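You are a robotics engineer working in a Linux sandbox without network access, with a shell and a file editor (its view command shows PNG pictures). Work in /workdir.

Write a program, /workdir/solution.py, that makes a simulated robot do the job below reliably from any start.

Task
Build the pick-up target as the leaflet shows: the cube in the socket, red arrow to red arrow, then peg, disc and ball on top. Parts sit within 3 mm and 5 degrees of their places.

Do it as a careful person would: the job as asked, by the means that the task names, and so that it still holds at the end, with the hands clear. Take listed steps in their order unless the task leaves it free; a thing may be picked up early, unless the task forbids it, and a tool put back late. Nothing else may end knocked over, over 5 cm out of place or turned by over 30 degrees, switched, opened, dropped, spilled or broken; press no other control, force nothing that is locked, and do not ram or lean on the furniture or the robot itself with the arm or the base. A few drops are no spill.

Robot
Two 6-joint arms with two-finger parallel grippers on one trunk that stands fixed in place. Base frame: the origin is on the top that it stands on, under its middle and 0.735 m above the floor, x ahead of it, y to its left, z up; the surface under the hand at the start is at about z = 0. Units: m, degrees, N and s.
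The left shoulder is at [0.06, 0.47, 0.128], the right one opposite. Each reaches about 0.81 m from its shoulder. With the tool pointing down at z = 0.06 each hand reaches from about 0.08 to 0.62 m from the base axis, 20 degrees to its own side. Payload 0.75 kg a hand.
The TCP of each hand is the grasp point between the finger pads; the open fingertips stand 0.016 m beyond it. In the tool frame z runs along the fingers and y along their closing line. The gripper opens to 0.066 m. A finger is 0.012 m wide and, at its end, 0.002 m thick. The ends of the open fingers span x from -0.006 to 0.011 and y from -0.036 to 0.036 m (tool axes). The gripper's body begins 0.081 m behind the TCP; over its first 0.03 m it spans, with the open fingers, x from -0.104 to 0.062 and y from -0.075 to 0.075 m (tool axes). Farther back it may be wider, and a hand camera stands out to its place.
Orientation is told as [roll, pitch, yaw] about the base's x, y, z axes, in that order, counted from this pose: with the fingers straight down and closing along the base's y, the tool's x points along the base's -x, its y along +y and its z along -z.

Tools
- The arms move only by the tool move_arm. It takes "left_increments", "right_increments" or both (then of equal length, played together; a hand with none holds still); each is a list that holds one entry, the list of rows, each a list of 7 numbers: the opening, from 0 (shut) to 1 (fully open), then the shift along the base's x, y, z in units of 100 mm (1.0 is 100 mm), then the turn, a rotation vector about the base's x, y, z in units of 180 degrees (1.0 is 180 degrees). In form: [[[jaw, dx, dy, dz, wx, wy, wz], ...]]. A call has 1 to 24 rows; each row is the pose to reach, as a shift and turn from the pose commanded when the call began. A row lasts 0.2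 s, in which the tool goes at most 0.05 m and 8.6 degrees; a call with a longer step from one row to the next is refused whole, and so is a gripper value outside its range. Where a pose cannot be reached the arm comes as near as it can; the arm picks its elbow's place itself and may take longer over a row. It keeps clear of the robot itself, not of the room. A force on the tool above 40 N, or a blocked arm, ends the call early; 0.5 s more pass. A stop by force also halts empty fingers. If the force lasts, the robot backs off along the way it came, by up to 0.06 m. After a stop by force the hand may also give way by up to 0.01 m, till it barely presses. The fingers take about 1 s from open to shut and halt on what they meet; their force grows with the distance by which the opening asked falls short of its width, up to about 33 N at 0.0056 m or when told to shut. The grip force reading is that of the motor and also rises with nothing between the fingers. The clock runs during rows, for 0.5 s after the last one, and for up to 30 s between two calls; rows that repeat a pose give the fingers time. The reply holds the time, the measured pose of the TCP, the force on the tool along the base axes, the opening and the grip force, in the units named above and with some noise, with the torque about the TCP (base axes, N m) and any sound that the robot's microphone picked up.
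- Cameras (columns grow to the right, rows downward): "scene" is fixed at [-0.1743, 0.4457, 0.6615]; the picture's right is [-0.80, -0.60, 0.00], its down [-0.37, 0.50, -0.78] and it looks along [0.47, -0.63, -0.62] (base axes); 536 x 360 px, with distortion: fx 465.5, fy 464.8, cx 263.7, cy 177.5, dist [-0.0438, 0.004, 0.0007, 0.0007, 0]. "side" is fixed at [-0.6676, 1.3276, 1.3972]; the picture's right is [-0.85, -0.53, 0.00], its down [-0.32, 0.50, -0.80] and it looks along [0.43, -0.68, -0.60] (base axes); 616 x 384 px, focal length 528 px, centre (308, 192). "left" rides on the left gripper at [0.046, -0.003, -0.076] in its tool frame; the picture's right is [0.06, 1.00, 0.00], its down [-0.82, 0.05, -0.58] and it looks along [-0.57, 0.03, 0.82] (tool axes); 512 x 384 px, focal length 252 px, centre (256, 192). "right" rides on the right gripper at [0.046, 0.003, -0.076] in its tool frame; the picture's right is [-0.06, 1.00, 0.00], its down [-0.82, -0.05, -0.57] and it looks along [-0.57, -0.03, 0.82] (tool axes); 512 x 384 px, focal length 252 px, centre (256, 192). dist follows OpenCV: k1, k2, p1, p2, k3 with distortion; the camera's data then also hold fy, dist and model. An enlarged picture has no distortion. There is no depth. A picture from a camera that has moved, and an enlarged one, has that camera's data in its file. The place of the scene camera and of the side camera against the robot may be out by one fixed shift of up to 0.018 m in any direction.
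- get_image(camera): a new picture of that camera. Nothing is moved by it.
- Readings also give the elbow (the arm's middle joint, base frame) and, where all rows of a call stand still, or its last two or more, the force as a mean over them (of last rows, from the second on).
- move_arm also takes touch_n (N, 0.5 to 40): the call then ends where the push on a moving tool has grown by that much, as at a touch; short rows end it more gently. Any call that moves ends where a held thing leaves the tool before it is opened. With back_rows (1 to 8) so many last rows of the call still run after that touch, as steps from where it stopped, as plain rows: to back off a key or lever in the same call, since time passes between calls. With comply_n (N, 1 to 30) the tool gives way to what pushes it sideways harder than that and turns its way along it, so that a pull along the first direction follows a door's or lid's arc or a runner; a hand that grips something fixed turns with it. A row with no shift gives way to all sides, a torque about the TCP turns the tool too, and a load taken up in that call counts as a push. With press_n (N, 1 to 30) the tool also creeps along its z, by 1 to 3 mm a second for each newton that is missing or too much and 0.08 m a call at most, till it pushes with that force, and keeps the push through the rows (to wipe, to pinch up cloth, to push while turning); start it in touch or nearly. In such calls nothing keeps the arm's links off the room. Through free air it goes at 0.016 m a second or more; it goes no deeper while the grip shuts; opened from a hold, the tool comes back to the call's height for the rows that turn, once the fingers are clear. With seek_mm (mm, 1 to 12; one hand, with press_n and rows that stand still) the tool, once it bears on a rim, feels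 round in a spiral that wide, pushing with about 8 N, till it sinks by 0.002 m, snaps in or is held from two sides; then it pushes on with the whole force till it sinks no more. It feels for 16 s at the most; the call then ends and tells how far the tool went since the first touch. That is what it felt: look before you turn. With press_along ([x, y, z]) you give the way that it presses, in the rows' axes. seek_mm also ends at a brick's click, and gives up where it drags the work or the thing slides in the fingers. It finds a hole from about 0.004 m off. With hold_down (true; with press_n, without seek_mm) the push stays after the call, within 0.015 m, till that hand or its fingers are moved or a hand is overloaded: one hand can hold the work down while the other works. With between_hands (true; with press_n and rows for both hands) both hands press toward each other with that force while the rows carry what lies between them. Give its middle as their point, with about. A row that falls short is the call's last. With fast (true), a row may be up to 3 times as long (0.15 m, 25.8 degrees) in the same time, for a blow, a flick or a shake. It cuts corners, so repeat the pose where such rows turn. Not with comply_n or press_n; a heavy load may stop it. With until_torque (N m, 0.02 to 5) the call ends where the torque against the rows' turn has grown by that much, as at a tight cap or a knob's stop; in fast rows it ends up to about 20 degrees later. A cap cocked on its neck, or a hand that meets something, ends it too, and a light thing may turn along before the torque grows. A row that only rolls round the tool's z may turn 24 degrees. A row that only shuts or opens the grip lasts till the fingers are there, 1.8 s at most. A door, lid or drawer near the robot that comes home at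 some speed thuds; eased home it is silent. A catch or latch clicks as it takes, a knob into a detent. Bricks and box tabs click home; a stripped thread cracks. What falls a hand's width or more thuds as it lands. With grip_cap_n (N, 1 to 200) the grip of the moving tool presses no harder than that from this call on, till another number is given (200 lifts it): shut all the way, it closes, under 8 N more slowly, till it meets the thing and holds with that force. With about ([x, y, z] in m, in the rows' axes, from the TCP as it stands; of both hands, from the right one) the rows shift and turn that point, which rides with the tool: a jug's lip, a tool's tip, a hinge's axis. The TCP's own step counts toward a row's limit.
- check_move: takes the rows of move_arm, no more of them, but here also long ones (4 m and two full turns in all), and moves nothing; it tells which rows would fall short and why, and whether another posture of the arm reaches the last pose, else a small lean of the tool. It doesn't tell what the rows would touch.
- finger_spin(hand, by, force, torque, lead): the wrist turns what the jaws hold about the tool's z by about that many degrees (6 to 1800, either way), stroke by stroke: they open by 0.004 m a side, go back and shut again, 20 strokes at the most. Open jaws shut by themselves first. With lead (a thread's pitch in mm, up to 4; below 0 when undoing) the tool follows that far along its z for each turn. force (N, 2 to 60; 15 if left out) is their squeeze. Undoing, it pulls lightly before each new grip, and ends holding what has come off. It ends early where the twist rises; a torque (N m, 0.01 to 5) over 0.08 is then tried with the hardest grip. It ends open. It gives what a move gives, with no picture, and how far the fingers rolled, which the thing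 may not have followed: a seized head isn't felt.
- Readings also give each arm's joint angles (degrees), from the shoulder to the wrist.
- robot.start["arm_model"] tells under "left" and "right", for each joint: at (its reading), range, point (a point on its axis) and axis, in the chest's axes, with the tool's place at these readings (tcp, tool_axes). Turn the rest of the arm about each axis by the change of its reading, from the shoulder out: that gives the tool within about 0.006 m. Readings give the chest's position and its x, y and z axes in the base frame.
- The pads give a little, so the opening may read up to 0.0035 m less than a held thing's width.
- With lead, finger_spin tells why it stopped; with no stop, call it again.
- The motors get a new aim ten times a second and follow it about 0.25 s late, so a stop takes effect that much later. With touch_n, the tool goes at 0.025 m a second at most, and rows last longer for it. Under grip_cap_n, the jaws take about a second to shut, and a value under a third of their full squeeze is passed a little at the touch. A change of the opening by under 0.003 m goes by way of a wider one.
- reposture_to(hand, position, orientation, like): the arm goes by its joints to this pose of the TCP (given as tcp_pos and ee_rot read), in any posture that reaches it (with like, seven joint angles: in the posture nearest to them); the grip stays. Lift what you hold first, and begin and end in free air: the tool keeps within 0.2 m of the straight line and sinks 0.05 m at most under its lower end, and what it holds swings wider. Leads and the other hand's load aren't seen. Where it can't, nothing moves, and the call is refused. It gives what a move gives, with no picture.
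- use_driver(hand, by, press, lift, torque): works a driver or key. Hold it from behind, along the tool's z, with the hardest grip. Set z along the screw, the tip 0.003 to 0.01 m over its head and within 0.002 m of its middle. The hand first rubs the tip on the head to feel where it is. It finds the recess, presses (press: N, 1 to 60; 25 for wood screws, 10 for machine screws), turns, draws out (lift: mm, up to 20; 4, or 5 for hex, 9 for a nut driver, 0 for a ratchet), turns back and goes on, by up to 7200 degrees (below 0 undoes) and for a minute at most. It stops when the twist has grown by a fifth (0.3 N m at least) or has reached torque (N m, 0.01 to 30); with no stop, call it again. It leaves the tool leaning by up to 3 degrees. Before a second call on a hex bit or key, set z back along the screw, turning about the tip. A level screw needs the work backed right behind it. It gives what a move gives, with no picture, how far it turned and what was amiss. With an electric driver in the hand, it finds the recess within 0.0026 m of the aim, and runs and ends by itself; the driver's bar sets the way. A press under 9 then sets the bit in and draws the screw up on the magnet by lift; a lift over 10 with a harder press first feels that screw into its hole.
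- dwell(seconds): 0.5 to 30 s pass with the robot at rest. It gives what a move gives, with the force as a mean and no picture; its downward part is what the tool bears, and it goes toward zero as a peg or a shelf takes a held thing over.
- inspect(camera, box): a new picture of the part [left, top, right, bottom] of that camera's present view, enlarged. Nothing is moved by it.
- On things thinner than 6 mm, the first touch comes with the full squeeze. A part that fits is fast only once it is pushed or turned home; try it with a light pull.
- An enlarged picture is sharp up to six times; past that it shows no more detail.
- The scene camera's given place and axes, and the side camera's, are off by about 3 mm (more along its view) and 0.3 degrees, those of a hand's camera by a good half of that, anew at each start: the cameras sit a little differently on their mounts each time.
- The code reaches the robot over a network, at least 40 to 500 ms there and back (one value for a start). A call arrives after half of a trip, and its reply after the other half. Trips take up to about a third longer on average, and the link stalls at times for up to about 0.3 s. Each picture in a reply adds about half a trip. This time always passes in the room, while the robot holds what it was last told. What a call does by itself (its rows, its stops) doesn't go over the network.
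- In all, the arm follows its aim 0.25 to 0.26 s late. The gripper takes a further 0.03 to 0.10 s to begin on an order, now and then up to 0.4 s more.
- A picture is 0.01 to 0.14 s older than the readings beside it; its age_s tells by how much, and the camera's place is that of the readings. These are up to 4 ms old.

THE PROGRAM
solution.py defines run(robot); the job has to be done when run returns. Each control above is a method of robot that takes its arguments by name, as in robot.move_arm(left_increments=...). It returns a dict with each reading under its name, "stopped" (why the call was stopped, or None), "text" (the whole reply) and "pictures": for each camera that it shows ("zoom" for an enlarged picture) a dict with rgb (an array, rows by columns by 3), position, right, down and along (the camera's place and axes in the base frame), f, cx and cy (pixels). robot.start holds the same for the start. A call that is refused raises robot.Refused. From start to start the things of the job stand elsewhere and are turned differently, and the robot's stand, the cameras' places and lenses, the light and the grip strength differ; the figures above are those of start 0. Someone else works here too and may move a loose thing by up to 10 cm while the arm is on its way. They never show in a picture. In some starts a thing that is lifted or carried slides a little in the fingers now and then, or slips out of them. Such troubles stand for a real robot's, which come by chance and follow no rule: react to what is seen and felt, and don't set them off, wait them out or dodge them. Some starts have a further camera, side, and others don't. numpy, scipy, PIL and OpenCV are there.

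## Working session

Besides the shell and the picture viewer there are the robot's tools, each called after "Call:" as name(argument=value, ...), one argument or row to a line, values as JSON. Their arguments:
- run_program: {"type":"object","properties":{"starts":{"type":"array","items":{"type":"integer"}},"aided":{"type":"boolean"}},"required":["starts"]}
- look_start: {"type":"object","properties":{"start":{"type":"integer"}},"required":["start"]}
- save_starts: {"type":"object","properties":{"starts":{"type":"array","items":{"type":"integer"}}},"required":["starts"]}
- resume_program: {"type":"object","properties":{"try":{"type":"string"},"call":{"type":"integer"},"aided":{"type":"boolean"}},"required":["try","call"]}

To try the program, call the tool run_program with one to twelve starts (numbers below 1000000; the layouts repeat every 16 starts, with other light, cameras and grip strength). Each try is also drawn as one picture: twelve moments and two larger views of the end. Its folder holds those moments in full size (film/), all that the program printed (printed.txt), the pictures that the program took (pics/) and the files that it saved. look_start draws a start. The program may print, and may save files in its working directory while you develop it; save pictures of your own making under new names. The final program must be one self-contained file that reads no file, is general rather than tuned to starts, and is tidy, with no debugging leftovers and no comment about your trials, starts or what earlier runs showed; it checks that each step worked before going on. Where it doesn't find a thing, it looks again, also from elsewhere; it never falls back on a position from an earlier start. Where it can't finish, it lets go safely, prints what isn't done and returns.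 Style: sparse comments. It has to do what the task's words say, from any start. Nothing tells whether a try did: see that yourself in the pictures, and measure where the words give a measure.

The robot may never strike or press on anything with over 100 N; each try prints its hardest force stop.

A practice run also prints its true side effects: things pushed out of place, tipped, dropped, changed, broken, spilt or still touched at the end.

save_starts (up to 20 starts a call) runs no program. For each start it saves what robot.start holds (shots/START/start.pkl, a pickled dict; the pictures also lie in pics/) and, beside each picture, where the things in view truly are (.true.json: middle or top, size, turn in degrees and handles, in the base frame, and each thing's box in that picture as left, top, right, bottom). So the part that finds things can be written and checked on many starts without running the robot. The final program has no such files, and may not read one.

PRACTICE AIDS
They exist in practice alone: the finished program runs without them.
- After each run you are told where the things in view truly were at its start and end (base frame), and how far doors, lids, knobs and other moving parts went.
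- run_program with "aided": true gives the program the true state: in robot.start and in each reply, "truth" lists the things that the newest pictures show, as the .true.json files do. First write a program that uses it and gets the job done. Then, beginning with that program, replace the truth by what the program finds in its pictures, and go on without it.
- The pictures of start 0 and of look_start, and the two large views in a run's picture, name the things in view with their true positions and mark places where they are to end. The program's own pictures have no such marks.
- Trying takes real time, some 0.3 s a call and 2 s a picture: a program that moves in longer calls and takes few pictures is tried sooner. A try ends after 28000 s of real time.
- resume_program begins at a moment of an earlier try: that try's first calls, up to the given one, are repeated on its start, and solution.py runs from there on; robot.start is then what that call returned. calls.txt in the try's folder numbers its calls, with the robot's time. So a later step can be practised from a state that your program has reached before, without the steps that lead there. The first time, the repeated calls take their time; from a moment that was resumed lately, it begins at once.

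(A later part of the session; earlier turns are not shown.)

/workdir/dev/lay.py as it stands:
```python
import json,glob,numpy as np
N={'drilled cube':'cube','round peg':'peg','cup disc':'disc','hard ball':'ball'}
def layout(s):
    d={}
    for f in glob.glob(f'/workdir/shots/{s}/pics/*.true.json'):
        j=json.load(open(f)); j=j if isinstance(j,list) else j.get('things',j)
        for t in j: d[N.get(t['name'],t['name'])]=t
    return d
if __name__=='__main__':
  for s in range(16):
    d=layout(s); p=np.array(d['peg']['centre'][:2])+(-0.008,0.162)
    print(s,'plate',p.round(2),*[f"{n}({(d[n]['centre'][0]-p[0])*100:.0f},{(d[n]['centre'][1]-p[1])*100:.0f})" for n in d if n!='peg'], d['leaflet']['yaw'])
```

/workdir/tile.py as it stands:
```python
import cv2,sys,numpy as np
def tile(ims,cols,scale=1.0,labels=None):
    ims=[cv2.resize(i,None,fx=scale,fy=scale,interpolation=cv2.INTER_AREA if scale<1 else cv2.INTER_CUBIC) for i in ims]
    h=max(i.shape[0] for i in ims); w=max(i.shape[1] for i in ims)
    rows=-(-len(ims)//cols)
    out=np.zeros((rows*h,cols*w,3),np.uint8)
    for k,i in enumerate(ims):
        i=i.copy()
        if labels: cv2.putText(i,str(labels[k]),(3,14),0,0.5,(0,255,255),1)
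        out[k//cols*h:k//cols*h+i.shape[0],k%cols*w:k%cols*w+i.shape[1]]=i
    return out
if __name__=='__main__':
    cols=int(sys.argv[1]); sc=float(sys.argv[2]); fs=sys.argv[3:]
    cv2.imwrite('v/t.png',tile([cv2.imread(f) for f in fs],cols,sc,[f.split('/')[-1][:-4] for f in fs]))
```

```bash
cd /workdir && cat src/e_job.py
```

```text
# ---------------------------------------------------------------- looking

class Scene:
    """Keeps where the things are, and measures them with the cameras."""

    def __init__(self, robot, arms):
        self.robot, self.arms = robot, arms
        self.fixed_cameras = {name: np.eye(4) for name in ("scene", "side") if name in robot.start["pictures"]}
        self.sizes = {name: np.array(p["rgb"].shape[1::-1]) for name, p in robot.start["pictures"].items()}
        self.lenses = {}
        self.at = {}

    def solids(self, *without):
        return [s for name, T in self.at.items() if name not in without for s in solids_of(name, T)] + FIXTURES

    def occluders(self, name):
        held = [s for arm in self.arms.values() if arm.load not in (None, name)
                for s in solids_of(arm.load, arm.tool @ arm.in_hand)]
        return self.solids(name) + held

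    def view(self, camera, picture):
        if camera in self.fixed_cameras:
            return View(picture, self.fixed_cameras[camera])
        arm = self.arms[camera]
        view = View(picture, camera_correction(camera, arm.q, arm.error))
        for s in (-1, 1):
            root = grid((-0.02, 0.029), s * (arm.width / 2 + np.array([0, 0.03])), (-0.052, -0.06))
            for corners in (finger_corners(arm.width, s), root):
                view.cover(apply(arm.tool, corners), view.f * 0.018)
        return view

    def carrier(self, camera):
        return self.arms[camera].tool if camera in self.arms else self.fixed_cameras[camera]

    def whole(self, camera):
        view = self.view(camera, self.robot.get_image(camera=camera)["pictures"][camera])
        self.lenses[camera] = (inverse(self.carrier(camera)) @ view.T, view.f, view.centre)
        return view

    def close_up(self, camera, points, margin):
        """An enlarged picture around these points, or None if they are out of the camera's view."""
        if camera not in self.lenses:
            self.whole(camera)
        mount, f, centre = self.lenses[camera]
        c, size = apply(inverse(self.carrier(camera) @ mount), points), self.sizes[camera]
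        if c[:, 2].min() < 0.015:
            return None
        pixels, pad = c[:, :2] / c[:, 2:] * f + centre, margin * f / c[:, 2].mean()
        low, high = np.maximum(pixels.min(0) - pad, 0), np.minimum(pixels.max(0) + pad, size)
        if (high - low).min() < 8:
            return None
        extent = size * np.clip(((high - low) / size).max(), 0.19, 0.98)
        low = np.clip((low + high - extent) / 2, 0, size - extent)
        box = [int(v) for v in np.r_[low, low + extent]]
        return self.view(camera, self.robot.inspect(camera=camera, box=box)["pictures"]["zoom"])

    def track(self, camera, name, T, span, slack=1.0):
        """Measures a thing that should be within span of T, and tilted from it by about slack at most."""
        view = self.close_up(camera, apply(T, np.concatenate([c.points for c in SHAPES[name].contours])), span + 0.004)
        if view is None:
            return NO_FIT
        others = self.occluders(name)
        prior = stiffness((slack, slack, 8), np.minimum((0.02, 0.02, 0.002 + 0.002 * slack), 1.5 * span))
        return fit(view, name, slide(view, name, T, span, others, True)[0], prior, others)

    def spot(self, camera, name, likely=(), askew=False):
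        """Searches the likely places and the whole picture of one camera for a thing."""
        view = self.whole(camera)
        reach = {"leaflet": 0, "plate": 0.085, "peg": 0.05}.get(name, 0.035) + 0.01 * askew
        best = NO_FIT
        for place in list(likely) + candidates(view, name, self.at):
            close = self.close_up(camera, place[:3, 3] + globe(reach, 40), 0.012) if reach else view
            if close is not None:
                found = identify(close, name, place, self.occluders(name), askew)
                if found.score > best.score and found.seen > 0.3:
                    best = found
            if best.score > 0.72:
                break
        return best

    def is_still_there(self, name, tolerance):
        """Asks the fixed cameras whether a thing is where it was."""
        for camera in self.fixed_cameras if name in self.at else ():
            found = self.track(camera, name, self.at[name], 0.012)
            if found.score > 0.6 and found.seen > 0.3:
                distance, turned = apart(name, found.T, self.at[name])
                return distance < tolerance and turned < 10
        return False

    def measure_load(self, arm):
        """Measures how the part sits in the fingers, where it may have slid or swung."""
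        name, tool, others = arm.load, arm.tool, self.occluders(arm.load)
        T, points = tool @ arm.in_hand, SHAPES[name].contours[0].points
        prior, reaches = stiffness((2, 12, 3), (0.006, 0.002, 0.008), tool[:3, :3]), (12, 8, 5, 3, 2, 2)
        view = self.close_up(arm.side, apply(T, points), 0.008)
        best = NO_FIT if view is None else fit(view, name, T, prior, others, reaches)
        if best.score < 0.7:
            view = self.close_up(arm.side, apply(T, points), 0.025) or self.whole(arm.side)
            for sunk, swung in itertools.product((0, 0.008, 0.016, 0.026), (0, -12, 12, -28, 28)):
                guess = slide(view, name, shift(z=-sunk) @ tool @ turn(1, swung) @ arm.in_hand, 0.006, others)[0]
                best = max(best, fit(view, name, guess, prior, others, reaches), key=lambda f: f.score)
                if best.score > 0.8:
                    break
        if best.score < 0.45:
            raise Trouble(f"the {name} cannot be made out in the fingers")
        arm.in_hand = inverse(tool) @ best.T

    def seat_of(self, name):
        part = PARTS[name]
        return shift(*apply(self.at[part.base], part.seat * UP[None])[0]) @ turn(2, heading(self.at["plate"]))

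    def measure_base(self, arm, name, span):
        """Measures the thing that a part goes on, and tells whether it was seen."""
        base = PARTS[name].base
        if base == "peg" and self.measure_base(arm, "peg", span):
            # Little of the peg shows below the disc, so the cube has to tell where it stands.
            found = self.track(arm.side, "peg", self.seat_of("peg"), 0.0003, 0.4)
            self.at["peg"] = found.T if found.score > 0.7 else self.seat_of("peg")
            return True
        found = self.track(arm.side, base, self.at[base], span, 0.5)
        seen = found.score > 0.55 and found.seen > 0.15
        if seen:
            self.at[base] = found.T
        return seen

    def is_seated(self, arm, name):
        """Measures a part against the thing below it from where the hand is."""
        tolerance = 0.003 if self.measure_base(arm, name, 0.005) else 0.005
        found = self.track(arm.side, name, self.at[name], 0.008, 2)
        if found.score < 0.55:
            return False
        self.at[name], seat = found.T, self.seat_of(name)
        miss = (found.T - seat)[:3, 3]
        if max(np.hypot(*miss[:2]), abs(miss[2])) > tolerance or apart(name, found.T, seat)[1] > 5:
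            return False
        if name == "cube" and found.marks < 0.65:
            return False
        self.at[name] = pose(seat[:3, :3], np.r_[found.T[:2, 3], seat[2, 3]])
        return True

    def free_spots(self, name, near):
        """Places on the bench with room for a part and for the hand, the handiest first."""
        plate = self.at["plate"][:3, 3]
        spots = grid(np.arange(0.11, plate[0] + 0.14, 0.02), plate[1] + np.arange(-0.3, 0.31, 0.02), (0.015,))
        room = np.min([solid.distance(spots) for solid in self.solids(name)], 0)
        cost = (np.maximum(0.1 - room, 0) / 0.03) ** 2 + 5 * np.linalg.norm(spots - near, axis=1) + 3 * np.abs(spots[:, 1])
        cost[(room < 0.055) | (np.linalg.norm(spots - plate, axis=1) < 0.14)] = np.inf
        chosen = []
        while len(chosen) < 10 and np.isfinite(cost.min()):
            chosen.append(spots[cost.argmin()])
            cost[np.linalg.norm(spots - chosen[-1], axis=1) < 0.07] = np.inf
        if not chosen:
            raise Trouble(f"there is no free spot for the {name}")
        return chosen


# ---------------------------------------------------------------- the job

class Job:
    def __init__(self, robot):
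        self.arms = {side: Arm(robot, side) for side in SIDES}
        self.scene = Scene(robot, self.arms)
        self.at = self.scene.at
        self.calibrated = False
        self.built = []
        self.missed = Counter()

    # ------------------------------------------------------------ getting about

    def obstacles(self, *without):
        """What the arms have to keep clear of; nothing is known of the room behind the leaflet."""
        solids = self.scene.solids(*without)
        if "leaflet" in self.at:
            solids.append(Solid(shift(self.at["leaflet"][0, 3] + 0.3), (0.2, 1, 1)))
        return solids

    def go(self, arm, T):
        hands = [Solid(other.tool @ shift(z=-0.1), (0.11, 0.12)) for other in self.arms.values() if other is not arm]
        arm.follow(route(arm, arm.joints_for(T), self.obstacles() + hands))

    def park(self, arm):
        T = shift(0.38, shoulder_of(arm.side)[1], 0.2) @ DOWN
        if np.linalg.norm((arm.tool - T)[:3, 3]) > 0.05:
            self.go(arm, T)

    def travel(self, arm, T):
        for other in self.arms.values():
            if other is not arm:
                self.park(other)
        self.go(arm, T)

    def look_at(self, arm, target, roll, tilt, distance):
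        """Goes to a clear pose near the one asked for, from which the hand's camera sees the target."""
        line = target - shoulder_of(arm.side)
        options = grid(roll + np.arange(-30, 31, 15), np.arange(-10, 51, 6), distance + np.array([0, 0.04, 0.08]))
        tools = (shift(*target) @ turn(2, np.degrees(np.arctan2(line[1], line[0]))) @ turn(1, -options[:, 1])
                 @ turn(2, options[:, 0]) @ DOWN)
        ahead = HAND_CAMERA + options[:, 2:] * unit(np.array([-0.24, 0, 1]))
        tools[:, :3, 3] -= (tools[:, :3, :3] @ ahead[..., None])[..., 0]
        q = arm.joints_for(tools)
        cost = (((options - (roll, tilt, distance)) / (25, 20, 0.06)) ** 2).sum(1) + posture_cost(q)
        cost[np.minimum(*clearances(arm, q, FULL_OPENING, self.obstacles())) < 0.04] = np.inf
        if np.isinf(cost.min()):
            return False
        arm.opening = FULL_OPENING
        self.travel(arm, tools[cost.argmin()])
        return True

    def nearer_first(self, T):
        return sorted(self.arms.values(), key=lambda arm: np.linalg.norm(shoulder_of(arm.side) - T[:3, 3]))

    # ------------------------------------------------------------ finding

    def search(self, cameras, name, likely=()):
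        """Notes where a thing is, if one of these cameras sees it."""
        best = NO_FIT
        for askew in (False, True) if name in PARTS and self.calibrated else (False,):
            for camera in cameras:
                if best.score < 0.72:
                    found = self.scene.spot(camera, name, likely, askew)
                    best = found if found.score - 0.1 * askew > best.score else best
        if best.score > (0.4 if name == "leaflet" else 0.55):
            self.at[name] = levelled(name, best.T, 5)
        return name in self.at

    def find(self, name):
        """Looks for a thing with the fixed cameras, then with the hands' cameras from several places."""
        self.at.pop(name, None)
        likely = [self.scene.seat_of(name)] if self.calibrated and name == self.next_part() else []
        if self.missed[name] % 3 < 2 and self.search(self.scene.fixed_cameras, name, likely):
            return
        for bearing, out, z in ((65, 0.27, 0.25), (30, 0.24, 0.28), (95, 0.25, 0.22), (-5, 0.22, 0.28)):
            for side, arm in self.arms.items():
                lookout = shift(*shoulder_of(side)[:2], z) @ turn(2, SIDES[side] * bearing) @ shift(out) @ turn(1, 12) @ DOWN
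                arm.opening = FULL_OPENING
                with suppress(Trouble):
                    self.travel(arm, lookout)
                if self.search([side], name, likely):
                    return
        self.missed[name] += 1
        raise Trouble(f"the {name} is nowhere to be seen")

    def find_holder(self):
        foot = shift(*self.at["peg"][:2, 3])
        view = self.scene.close_up("scene", foot[:3, 3] + ring(0.12, 0), 0.0)
        found = NO_FIT if view is None else identify(view, "holder", foot, self.scene.occluders("holder"))
        if found.score > 0.4:
            self.at["holder"] = levelled("holder", found.T, 6)

    def examine(self, name):
        """Goes to look whether a part sits in its place."""
        seat = self.scene.seat_of(name)
        return any(self.look_at(arm, seat[:3, 3], 0, 20, 0.19) and self.scene.is_seated(arm, name)
                   for arm in self.nearer_first(seat))

    def take_stock(self):
        """Checks the top of what is built, and finds the loose parts anew if they are not where they were."""
        while self.built and not self.scene.is_still_there(self.built[-1], 0.008) and not self.examine(self.built[-1]):
            del self.at[self.built.pop()]
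            self.get_clear()
        for name in SEARCH_ORDER:
            if name not in self.built and not self.scene.is_still_there(name, 0.012):
                self.get_clear()
                self.find(name)
        name = self.next_part()
        if name and apart(name, self.at[name], self.scene.seat_of(name))[0] < 0.012 and self.examine(name):
            self.built.append(name)
            self.get_clear()
            self.take_stock()

    # ------------------------------------------------------------ calibrating

    def calibrate(self):
        """Finds the errors of the joint readings and of the cameras' places from several views of the plate."""
        for name in ("leaflet", "plate") + SEARCH_ORDER:
            self.find(name)
        plate, sightings = self.at["plate"], []
        for side, arm in self.arms.items():
            before = len(sightings)
            for stand in ((0, 0, 0.29), (60, 0, 0.23), (0, 28, 0.23), (-60, 0, 0.23), (0, 5, 0.21)):
                if not self.look_at(arm, plate[:3, 3], *stand):
                    continue
                found = self.scene.track(side, "plate", plate, *((0.05, 5) if len(sightings) == before else (0.02, 3)))
                if found.score > 0.6:
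                    sightings.append(sighting(arm, found))
                    plate = solve_errors(self.arms, sightings, self.at["plate"])
            if len(sightings) < before + 2:
                self.missed["plate"] += 1
                raise Trouble(f"the {side} hand did not get a good view of the plate")
        self.get_clear()
        correction = shift(*(plate - self.at["plate"])[:3, 3])
        self.at.update({name: correction @ T for name, T in self.at.items()}, plate=plate)
        for camera, T in self.scene.fixed_cameras.items():
            found = self.scene.track(camera, "plate", plate, 0.04, 4)
            self.scene.fixed_cameras[camera] = (shift(*(plate - found.T)[:3, 3]) if found.score > 0.5 else correction) @ T
        for name in SEARCH_ORDER:
            self.find(name)
        self.find_holder()
        self.calibrated = True

    # ------------------------------------------------------------ choosing the next move

    def next_part(self):
        return next((name for name in PARTS if name not in self.built), None)

    def resting_places(self, name, T):
        return rests(name, T, self.scene.free_spots(name, T[:3, 3]))

    def move_to_seat(self, name, *ignored):
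        """The move that brings a part to its seat, or to a rest from which that is easier."""
        arms, T, solids = list(self.arms.values()), self.at[name], self.obstacles(name, *ignored)
        goals = [self.scene.seat_of(name)]
        costs = grip_costs(arms, name, goals, solids) + SLANT_COSTS[name]
        move = best_move(arms, name, T, solids, goals, costs)
        if move.cost > HANDLING + 1:
            detours = self.resting_places(name, T)
            costs = np.r_[costs, with_onward_costs(name, grip_costs(arms, name, detours, solids), costs)]
            move = best_move(arms, name, T, solids, goals + detours, costs)
        return move._replace(goal=None) if move.goal is goals[0] else move

    def move_aside(self, name):
        arms, T, solids = list(self.arms.values()), self.at[name], self.obstacles(name)
        goals = self.resting_places(name, T)
        distances = np.linalg.norm(np.array(goals)[:, :3, 3] - T[:3, 3], axis=1).reshape(-1, 1, 1, 1, 1)
        return best_move(arms, name, T, solids, goals, grip_costs(arms, name, goals, solids) + 5 * distances)

    def gets_boxed_in(self, name):
        """Whether a part lies so near the socket that it would be hard to take once its turn has come."""
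        arms, solids, T = list(self.arms.values()), self.obstacles(name), self.at["plate"]
        tower = []
        for below in itertools.takewhile(lambda other: other != name, PARTS):
            T = T @ shift(z=PARTS[below].seat)
            tower += solids_of(below, T)
        now, later = (grip_costs(arms, name, [self.at[name]], s).min() for s in (solids, solids + tower))
        return later > now + 0.6 * HANDLING

    def plan(self):
        name = self.next_part()
        move = self.move_to_seat(name)
        for other in PARTS:
            if other == name or other in self.built:
                continue
            nearest = min(apart(other, self.at[other], self.at[thing])[0] for thing in (name, "plate"))
            if nearest < 0.16 and (self.gets_boxed_in(other)
                                   or move.cost > HANDLING and self.move_to_seat(name, other).cost + HANDLING < move.cost):
                aside = self.move_aside(other)
                if np.isfinite(aside.cost):
                    return aside
        if np.isinf(move.cost):
            del self.at[name]
            self.missed[name] += 1
            raise Trouble(f"no way is found to take the {name}")
        return move

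    # ------------------------------------------------------------ taking and setting

    def watch(self, arm, name, expected, span):
        """Measures a part while the hand closes in on it; it may have been moved meanwhile."""
        found = self.scene.track(arm.side, name, self.at[name], span, 2)
        marked = name != "cube" or expected[2, 2] < 0.8 or found.marks > 0.65 or found.seen < 0.85
        if found.score > 0.55 and marked:
            self.at[name] = levelled(name, found.T, 4)
            distance, turned = apart(name, self.at[name], expected)
            if distance < 0.018 and turned < 12:
                return self.at[name]
        self.back_off(arm)
        del self.at[name]
        if not self.search([arm.side], name):
            self.missed[name] += 1
        raise Trouble(f"the {name} is not where it was")

    def pick(self, move):
        name, arm, grip = move.name, move.arm, move.grip
        self.at[name] = move.start
        arm.opening = opening_for(name)
        self.travel(arm, move.start @ grip @ shift(z=-APPROACH))
        T = self.watch(arm, name, move.start, 0.018)
        arm.among_things = True
        arm.line(T @ grip @ shift(z=-0.04), 0.008)
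        T = self.watch(arm, name, move.start, 0.008)
        arm.settle(T @ grip @ shift(z=-0.04), 0.003, 2)
        arm.line(T @ grip, 0.007)
        T = self.watch(arm, name, move.start, 0.008)
        arm.settle(T @ grip, 0.002, 4)
        arm.set_jaws(0.0)
        del self.at[name]
        self.missed[name] = 0
        if not arm.holds(name):
            raise Trouble(f"the fingers did not close on the {name}")
        arm.load, arm.in_hand = name, inverse(arm.tool) @ T
        arm.in_hand[1, 3] = 0
        arm.line(shift(z=rise_for(name)) @ arm.tool, 0.007)
        self.scene.measure_load(arm)

    def choose_stand(self, arm, goals):
        """The best of the goals, and the tool pose for it, with the part as it now sits in the fingers."""
        name, extra = arm.load, 0
        if name == "ball":
            turns = GRIPS[name][0] @ pose(arm.in_hand[:3, :3])
            turns[..., :3, 3] = 0
            turns, extra = turns.reshape(-1, 4, 4), np.tile(SLANT_COSTS[name], len(turns))
        else:
            turns = turn(2, np.arange(0, 360, 360 if name == "cube" else 5))
        tools = np.array(goals)[:, None] @ turns @ inverse(arm.in_hand)
        cost = stand_costs(arm, name, tools, self.obstacles()) + extra
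        if np.isinf(cost.min()):
            raise Trouble(f"the {name} cannot be set down as it is held")
        k = np.unravel_index(cost.argmin(), cost.shape)
        return goals[k[0]], tools[k]

    def insert(self, arm):
        """Sets the held part into its seat, aiming anew each time that it catches on the rim."""
        name, part, gap = arm.load, PARTS[arm.load], 0.0035
        stand = self.choose_stand(arm, [self.scene.seat_of(name)])[1]
        self.travel(arm, shift(z=rise_for(name)) @ stand)
        self.scene.measure_load(arm)
        if not self.scene.measure_base(arm, name, 0.008):
            raise Trouble(f"the {part.base} is not where it was")
        for attempt in range(8):
            arm.line(shift(z=part.entry + gap + 0.003) @ arm.tool_for(self.scene.seat_of(name), stand), 0.006)
            self.scene.measure_load(arm)
            self.scene.measure_base(arm, name, 0.003)
            # After three misses the aim is spread round the measured place.
            spread = turn(2, 144 * attempt)[:3, 0] * 0.0012 * (attempt > 2)
            seated = shift(*spread) @ arm.tool_for(self.scene.seat_of(name), stand)
            tip = apply(arm.in_hand, -part.half_height * (name != "ball") * UP[None])[0]
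            home = apply(seated, tip[None])[0, 2]
            arm.poise(shift(z=part.entry - 0.001) @ seated, tip, part.play, gap + 0.001)
            arm.lower(tip, home + max(part.entry - 0.008, -0.002))
            if arm.place_of(tip)[2] - home < part.entry - 0.004 and name != "ball":
                arm.press_down(seated[2, 3])
            left = arm.place_of(tip)[2] - home
            if left < max(part.entry / 2, 0.004):
                return self.release(arm)
            arm.line(shift(z=part.entry - left + gap + 0.003) @ arm.tool, 0.004, False)
        raise Trouble(f"the {name} does not go in")

    def set_aside(self, arm, goals):
        goal, stand = self.choose_stand(arm, goals)
        self.travel(arm, shift(z=rise_for(arm.load)) @ stand)
        with suppress(Trouble):
            self.scene.measure_load(arm)
        stand = arm.tool_for(goal, stand)
        arm.line(shift(z=0.008) @ stand, 0.007)
        arm.settle(shift(z=0.008) @ stand, 0.004, 2)
        arm.press_down(stand[2, 3])
        self.release(arm)

    def release(self, arm):
        arm.relax()
        self.at[arm.load], arm.load = arm.tool @ arm.in_hand, None
        self.back_off(arm)

    def back_off(self, arm):
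        if arm.among_things:
            arm.among_things = False
            if arm.opening < arm.width:
                arm.set_jaws(min(arm.width + 0.022, FULL_OPENING))
            arm.line(arm.tool @ shift(z=-0.06), 0.008)

    def get_clear(self):
        """Sets down what a hand still holds, and takes both hands out of the way."""
        for arm in self.arms.values():
            if arm.load:
                arm.line(shift(z=0.02) @ arm.tool, 0.007)
                self.set_aside(arm, self.resting_places(arm.load, arm.tool @ arm.in_hand))
            self.back_off(arm)
        for arm in sorted(self.arms.values(), key=lambda arm: -arm.tool[2, 3]):
            self.park(arm)

    # ------------------------------------------------------------ the whole

    def advance(self):
        move = self.plan()
        name, arm = move.name, move.arm
        self.pick(move)
        if move.goal is not None:
            self.set_aside(arm, [move.goal])
            return
        self.insert(arm)
        if not self.scene.is_seated(arm, name):
            raise Trouble(f"the {name} is not seen to sit in its place")
        self.built.append(name)

    def work(self):
        for _ in range(24):
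            try:
                if not self.calibrated:
                    self.calibrate()
                self.get_clear()
                self.take_stock()
                if self.next_part() is None:
                    self.get_clear()
                    return True
                self.advance()
            except Trouble as trouble:
                print(f"{trouble}; looking again".capitalize())
        return False

    def give_up(self):
        with suppress(Trouble):
            self.get_clear()
        for arm in self.arms.values():
            if arm.load:
                with suppress(Trouble):
                    for _ in range(3):
                        arm.press_down(0.0)
                    self.release(arm)
        print("Not done:", ", ".join(f"the {name} is not in its place" for name in PARTS if name not in self.built))


def run(robot):
    job = Job(robot)
    if job.work():
        print("Cube, peg, disc and ball sit in their places.")
    else:
        job.give_up()
```

View /workdir/start0/pics/000_scene.png

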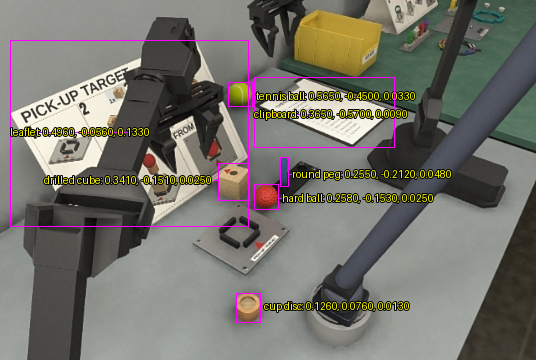

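```bash
cd /workdir && ls; ls runs | tail -30; ls runs/014_start2; cat runs/014_start2/printed.txt; cat dev/t_plan.py dev/ov.py
```

```text
core.py
dev
mk.sh
mont.py
pics
runs
shots
solution.py
src
src_v1
start0
tile.py
v
002_start1
003_start13
004_start8
005_start8
006_start4
006_start8
007_start9
008_start8
009_start8
010_start8
011_start8
012_start8
013_start12
013_start13
013_start3
013_start9
014_start0
014_start1
014_start10
014_start11
014_start12
014_start14
014_start15
014_start2
014_start4
014_start5
014_start6
014_start7
calls.txt
detail.txt
film
film.png
log.pkl
pics
printed.txt
solution.py
[65] plan cube left cost 0.6 tilt 8 
[69] The cube is not where it was; looking again
[76] plan cube left cost 0.6 tilt 8 
[86] The cube is not where it was; looking again
[93] plan cube left cost 0.6 tilt 8 
[112] lower cube [ 1.93 -2.45  1.59] [-4.2 10.2  6.2]
[134] plan peg right cost 0.1 tilt 8 
[157] lower peg [1.27 2.89 1.21] [-2.2 -3.  10.6]
[176] plan disc left cost 0.1 tilt 8 
[207] plan ball right cost 0.3 tilt 0 
[231] Cube, peg, disc and ball sit in their places.
[231] cpu 17 sim 284.0
import sys,pickle,json,time; sys.path+=['/workdir','/workdir/dev']
from core import *
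import core
from lay import layout
np.set_printoptions(precision=0,suppress=True,linewidth=150)
class Fake:
    class Refused(Exception): pass
    def __init__(s,d): s.start=d
    def get_image(s,camera): return dict(pictures={camera:s.start['pictures'][camera]})
    def inspect(s,camera,box):
        return dict(pictures=dict(zoom=s.start['pictures'][camera]))
def job_of(s):
    d=pickle.load(open(f'/workdir/shots/{s}/start.pkl','rb')); job=Job(Fake(d)); L=layout(s)
    try: at=pickle.load(open(f'/workdir/shots/{s}/at.pkl','rb'))
    except Exception:
        for n in ('leaflet','plate','ball','peg','cube','disc'):
            f=job.scene.spot('scene',n)
            if f.T is not None: job.at[n]=levelled(n,f.T,9)
        job.at['plate']=shift(*job.at['plate'][:3,3])
        job.find_holder(); at=dict(job.at)
        c=np.median([np.array(L[n]['centre'])-at[n][:3,3] for n in ('cube','disc','ball') if n in at],0)
        at={n:shift(*c)@T for n,T in at.items()}
        for n in PARTS: at[n]=shift(*L[n]['centre'])@turn(2,L[n]['yaw']+90)
        at['plate'][2,3]=0.008; at['leaflet'][2,3]=0
        if 'holder' in at: at['holder'][:3,3]=at['peg'][:3,3]*(1,1,0)
        pickle.dump(at,open(f'/workdir/shots/{s}/at.pkl','wb'))
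    job.at.update(at); job.calibrated=True
    for side,arm in job.arms.items(): arm.q=arm.joints_for(shift(0.38,shoulder_of(side)[1],0.2)@DOWN)
    return job
def play(job,out):
    for _ in range(12):
        if job.next_part() is None: break
        try:
            m=job.plan(); arm=m.arm; q0=arm.q; job.at[m.name]=m.start
            arm.opening=opening_for(m.name); arm.width=arm.opening
            n1=len(route(arm,arm.joints_for(m.start@m.grip@shift(z=-APPROACH)),job.obstacles()))
            del job.at[m.name]; arm.load=m.name; arm.in_hand=inverse(m.grip); arm.width=PARTS[m.name].width; arm.opening=0
            arm.q=arm.joints_for(shift(z=rise_for(m.name))@m.start@m.grip)
            goal,stand=job.choose_stand(arm,[job.scene.seat_of(m.name) if m.goal is None else m.goal])
            n2=len(route(arm,arm.joints_for(shift(z=rise_for(m.name))@stand),job.obstacles()))
            job.at[m.name]=levelled(m.name,stand@arm.in_hand,5); arm.load=None; arm.width=arm.opening=opening_for(m.name)
            arm.q=arm.joints_for(stand@shift(z=-0.06)); n3=len(route(arm,q0,job.obstacles())); arm.q=q0
            q=arm.joints_for(stand)
            out.append(f"{m.name}-{arm.side[0]} {m.cost:.1f} t{angle((m.start@m.grip)[:3,2],-UP):.0f}/{angle(stand[:3,2],-UP):.0f} e{q[2]:.0f} r{n1},{n2},{n3}"+('' if m.goal is None else f" ->{goal[:2,3]*100}z{goal[2,2]:.0f}"))
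            if m.goal is None: job.built.append(m.name)
        except Trouble as t: out.append('TROUBLE '+str(t)); break
if __name__=='__main__':
  for s in map(int,sys.argv[1:]):
    job=job_of(s); t0=time.time(); out=[]
    rel={n:((job.at[n]-job.at['plate'])[:3,3]*100).round() for n in PARTS}
    print(s,'plate',job.at['plate'][:2,3]*100,round(heading(job.at['plate'])),'holder' in job.at,*[f'{n}{v}' for n,v in rel.items()])
    play(job,out); print('    ',' | '.join(out),f'{time.time()-t0:.0f}s',flush=True)
"""overlay of the fits of a run: ov.py RUN call [call...]"""
import sys, pickle, glob, json, numpy as np, cv2
sys.path.insert(0, '/workdir')
from core import *
import core
from tile import tile
def load(run):
    run = glob.glob(f'/workdir/runs/{run}*')[-1] if not run.startswith('/') else run
    L = pickle.load(open(run + '/log.pkl', 'rb'))
    files = sorted(f for f in glob.glob(run + '/pics/*.png') if not f.split('/')[-1].startswith('000'))
    calls = [i + 1 for i, (n, kw, r) in enumerate(L['log']) if r['pictures']]
    assert len(files) == len(calls), (len(files), len(calls))
    L['files'] = dict(zip(calls, files)); L['run'] = run
    return L
def picture(L, call):
    p = dict(list(L['log'][call - 1][2]['pictures'].values())[0])
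    p['rgb'] = cv2.imread(L['files'][call])[..., ::-1].copy()
    return p
def view_of(L, call):
    fs = [f for f in L['fits'] if f[0] == call]
    p = picture(L, call)
    if not fs: return View(p, np.eye(4)), fs
    v = View(p, fs[0][2] @ inverse(camera_pose(p)))
    m = [f[8] for f in fs if f[8] is not None]
    if m: v.covered = np.unpackbits(m[0])[:v.covered.size].reshape(v.covered.shape).astype(np.float32)
    return v, fs
def draw(v, name, T, others, im=None, k=1.5):
    if im is None:
        im = cv2.resize(np.clip(v.rgb * (1 - 0.0 * v.covered[..., None]), 0, 255).astype(np.uint8), None, fx=k, fy=k, interpolation=cv2.INTER_CUBIC)
        cs, _ = cv2.findContours(cv2.resize(v.covered, None, fx=k, fy=k).astype(np.uint8), cv2.RETR_LIST, cv2.CHAIN_APPROX_SIMPLE)
        cv2.drawContours(im, cs, -1, (0, 128, 255), 1)
    if T is None: return im
    numbers, points, normals, visible = outline(v, name, T, others)
    px = v.project(points)
    good = np.zeros(len(px), bool)
    for n in set(numbers):
        kk = numbers == n
        d, c = find_edges(v, px[kk], normals[kk], SHAPES[name].contours[n].hue, 2)
        good[kk] = c & (np.abs(d) < 1)
    for p, vis, g in zip(px, visible, good):
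        cv2.circle(im, tuple(np.round((p + .5) * k - .5).astype(int).clip(-9999, 9999).tolist()), 1, (0, 255, 0) if vis and g else (255, 0, 255) if vis else (90, 90, 255), -1)
    return im
if __name__ == '__main__':
    L = load(sys.argv[1]); ims = []; labels = []
    for c in map(int, sys.argv[2:]):
        v, fs = view_of(L, c); im = draw(v, None, None, None, k=1.2); lab = str(c)
        for name in dict.fromkeys(f[1] for f in fs):
            f = max((f for f in fs if f[1] == name), key=lambda f: f[5])
            im = draw(v, name, f[4], [Solid(*s) for s in f[7]], im, 1.2); lab += f' {name} {f[5]:.2f}'
        ims.append(im[..., ::-1]); labels.append(lab)
    cv2.imwrite('/workdir/v/t.png', tile(ims, min(3, len(ims)), 1, labels))
```

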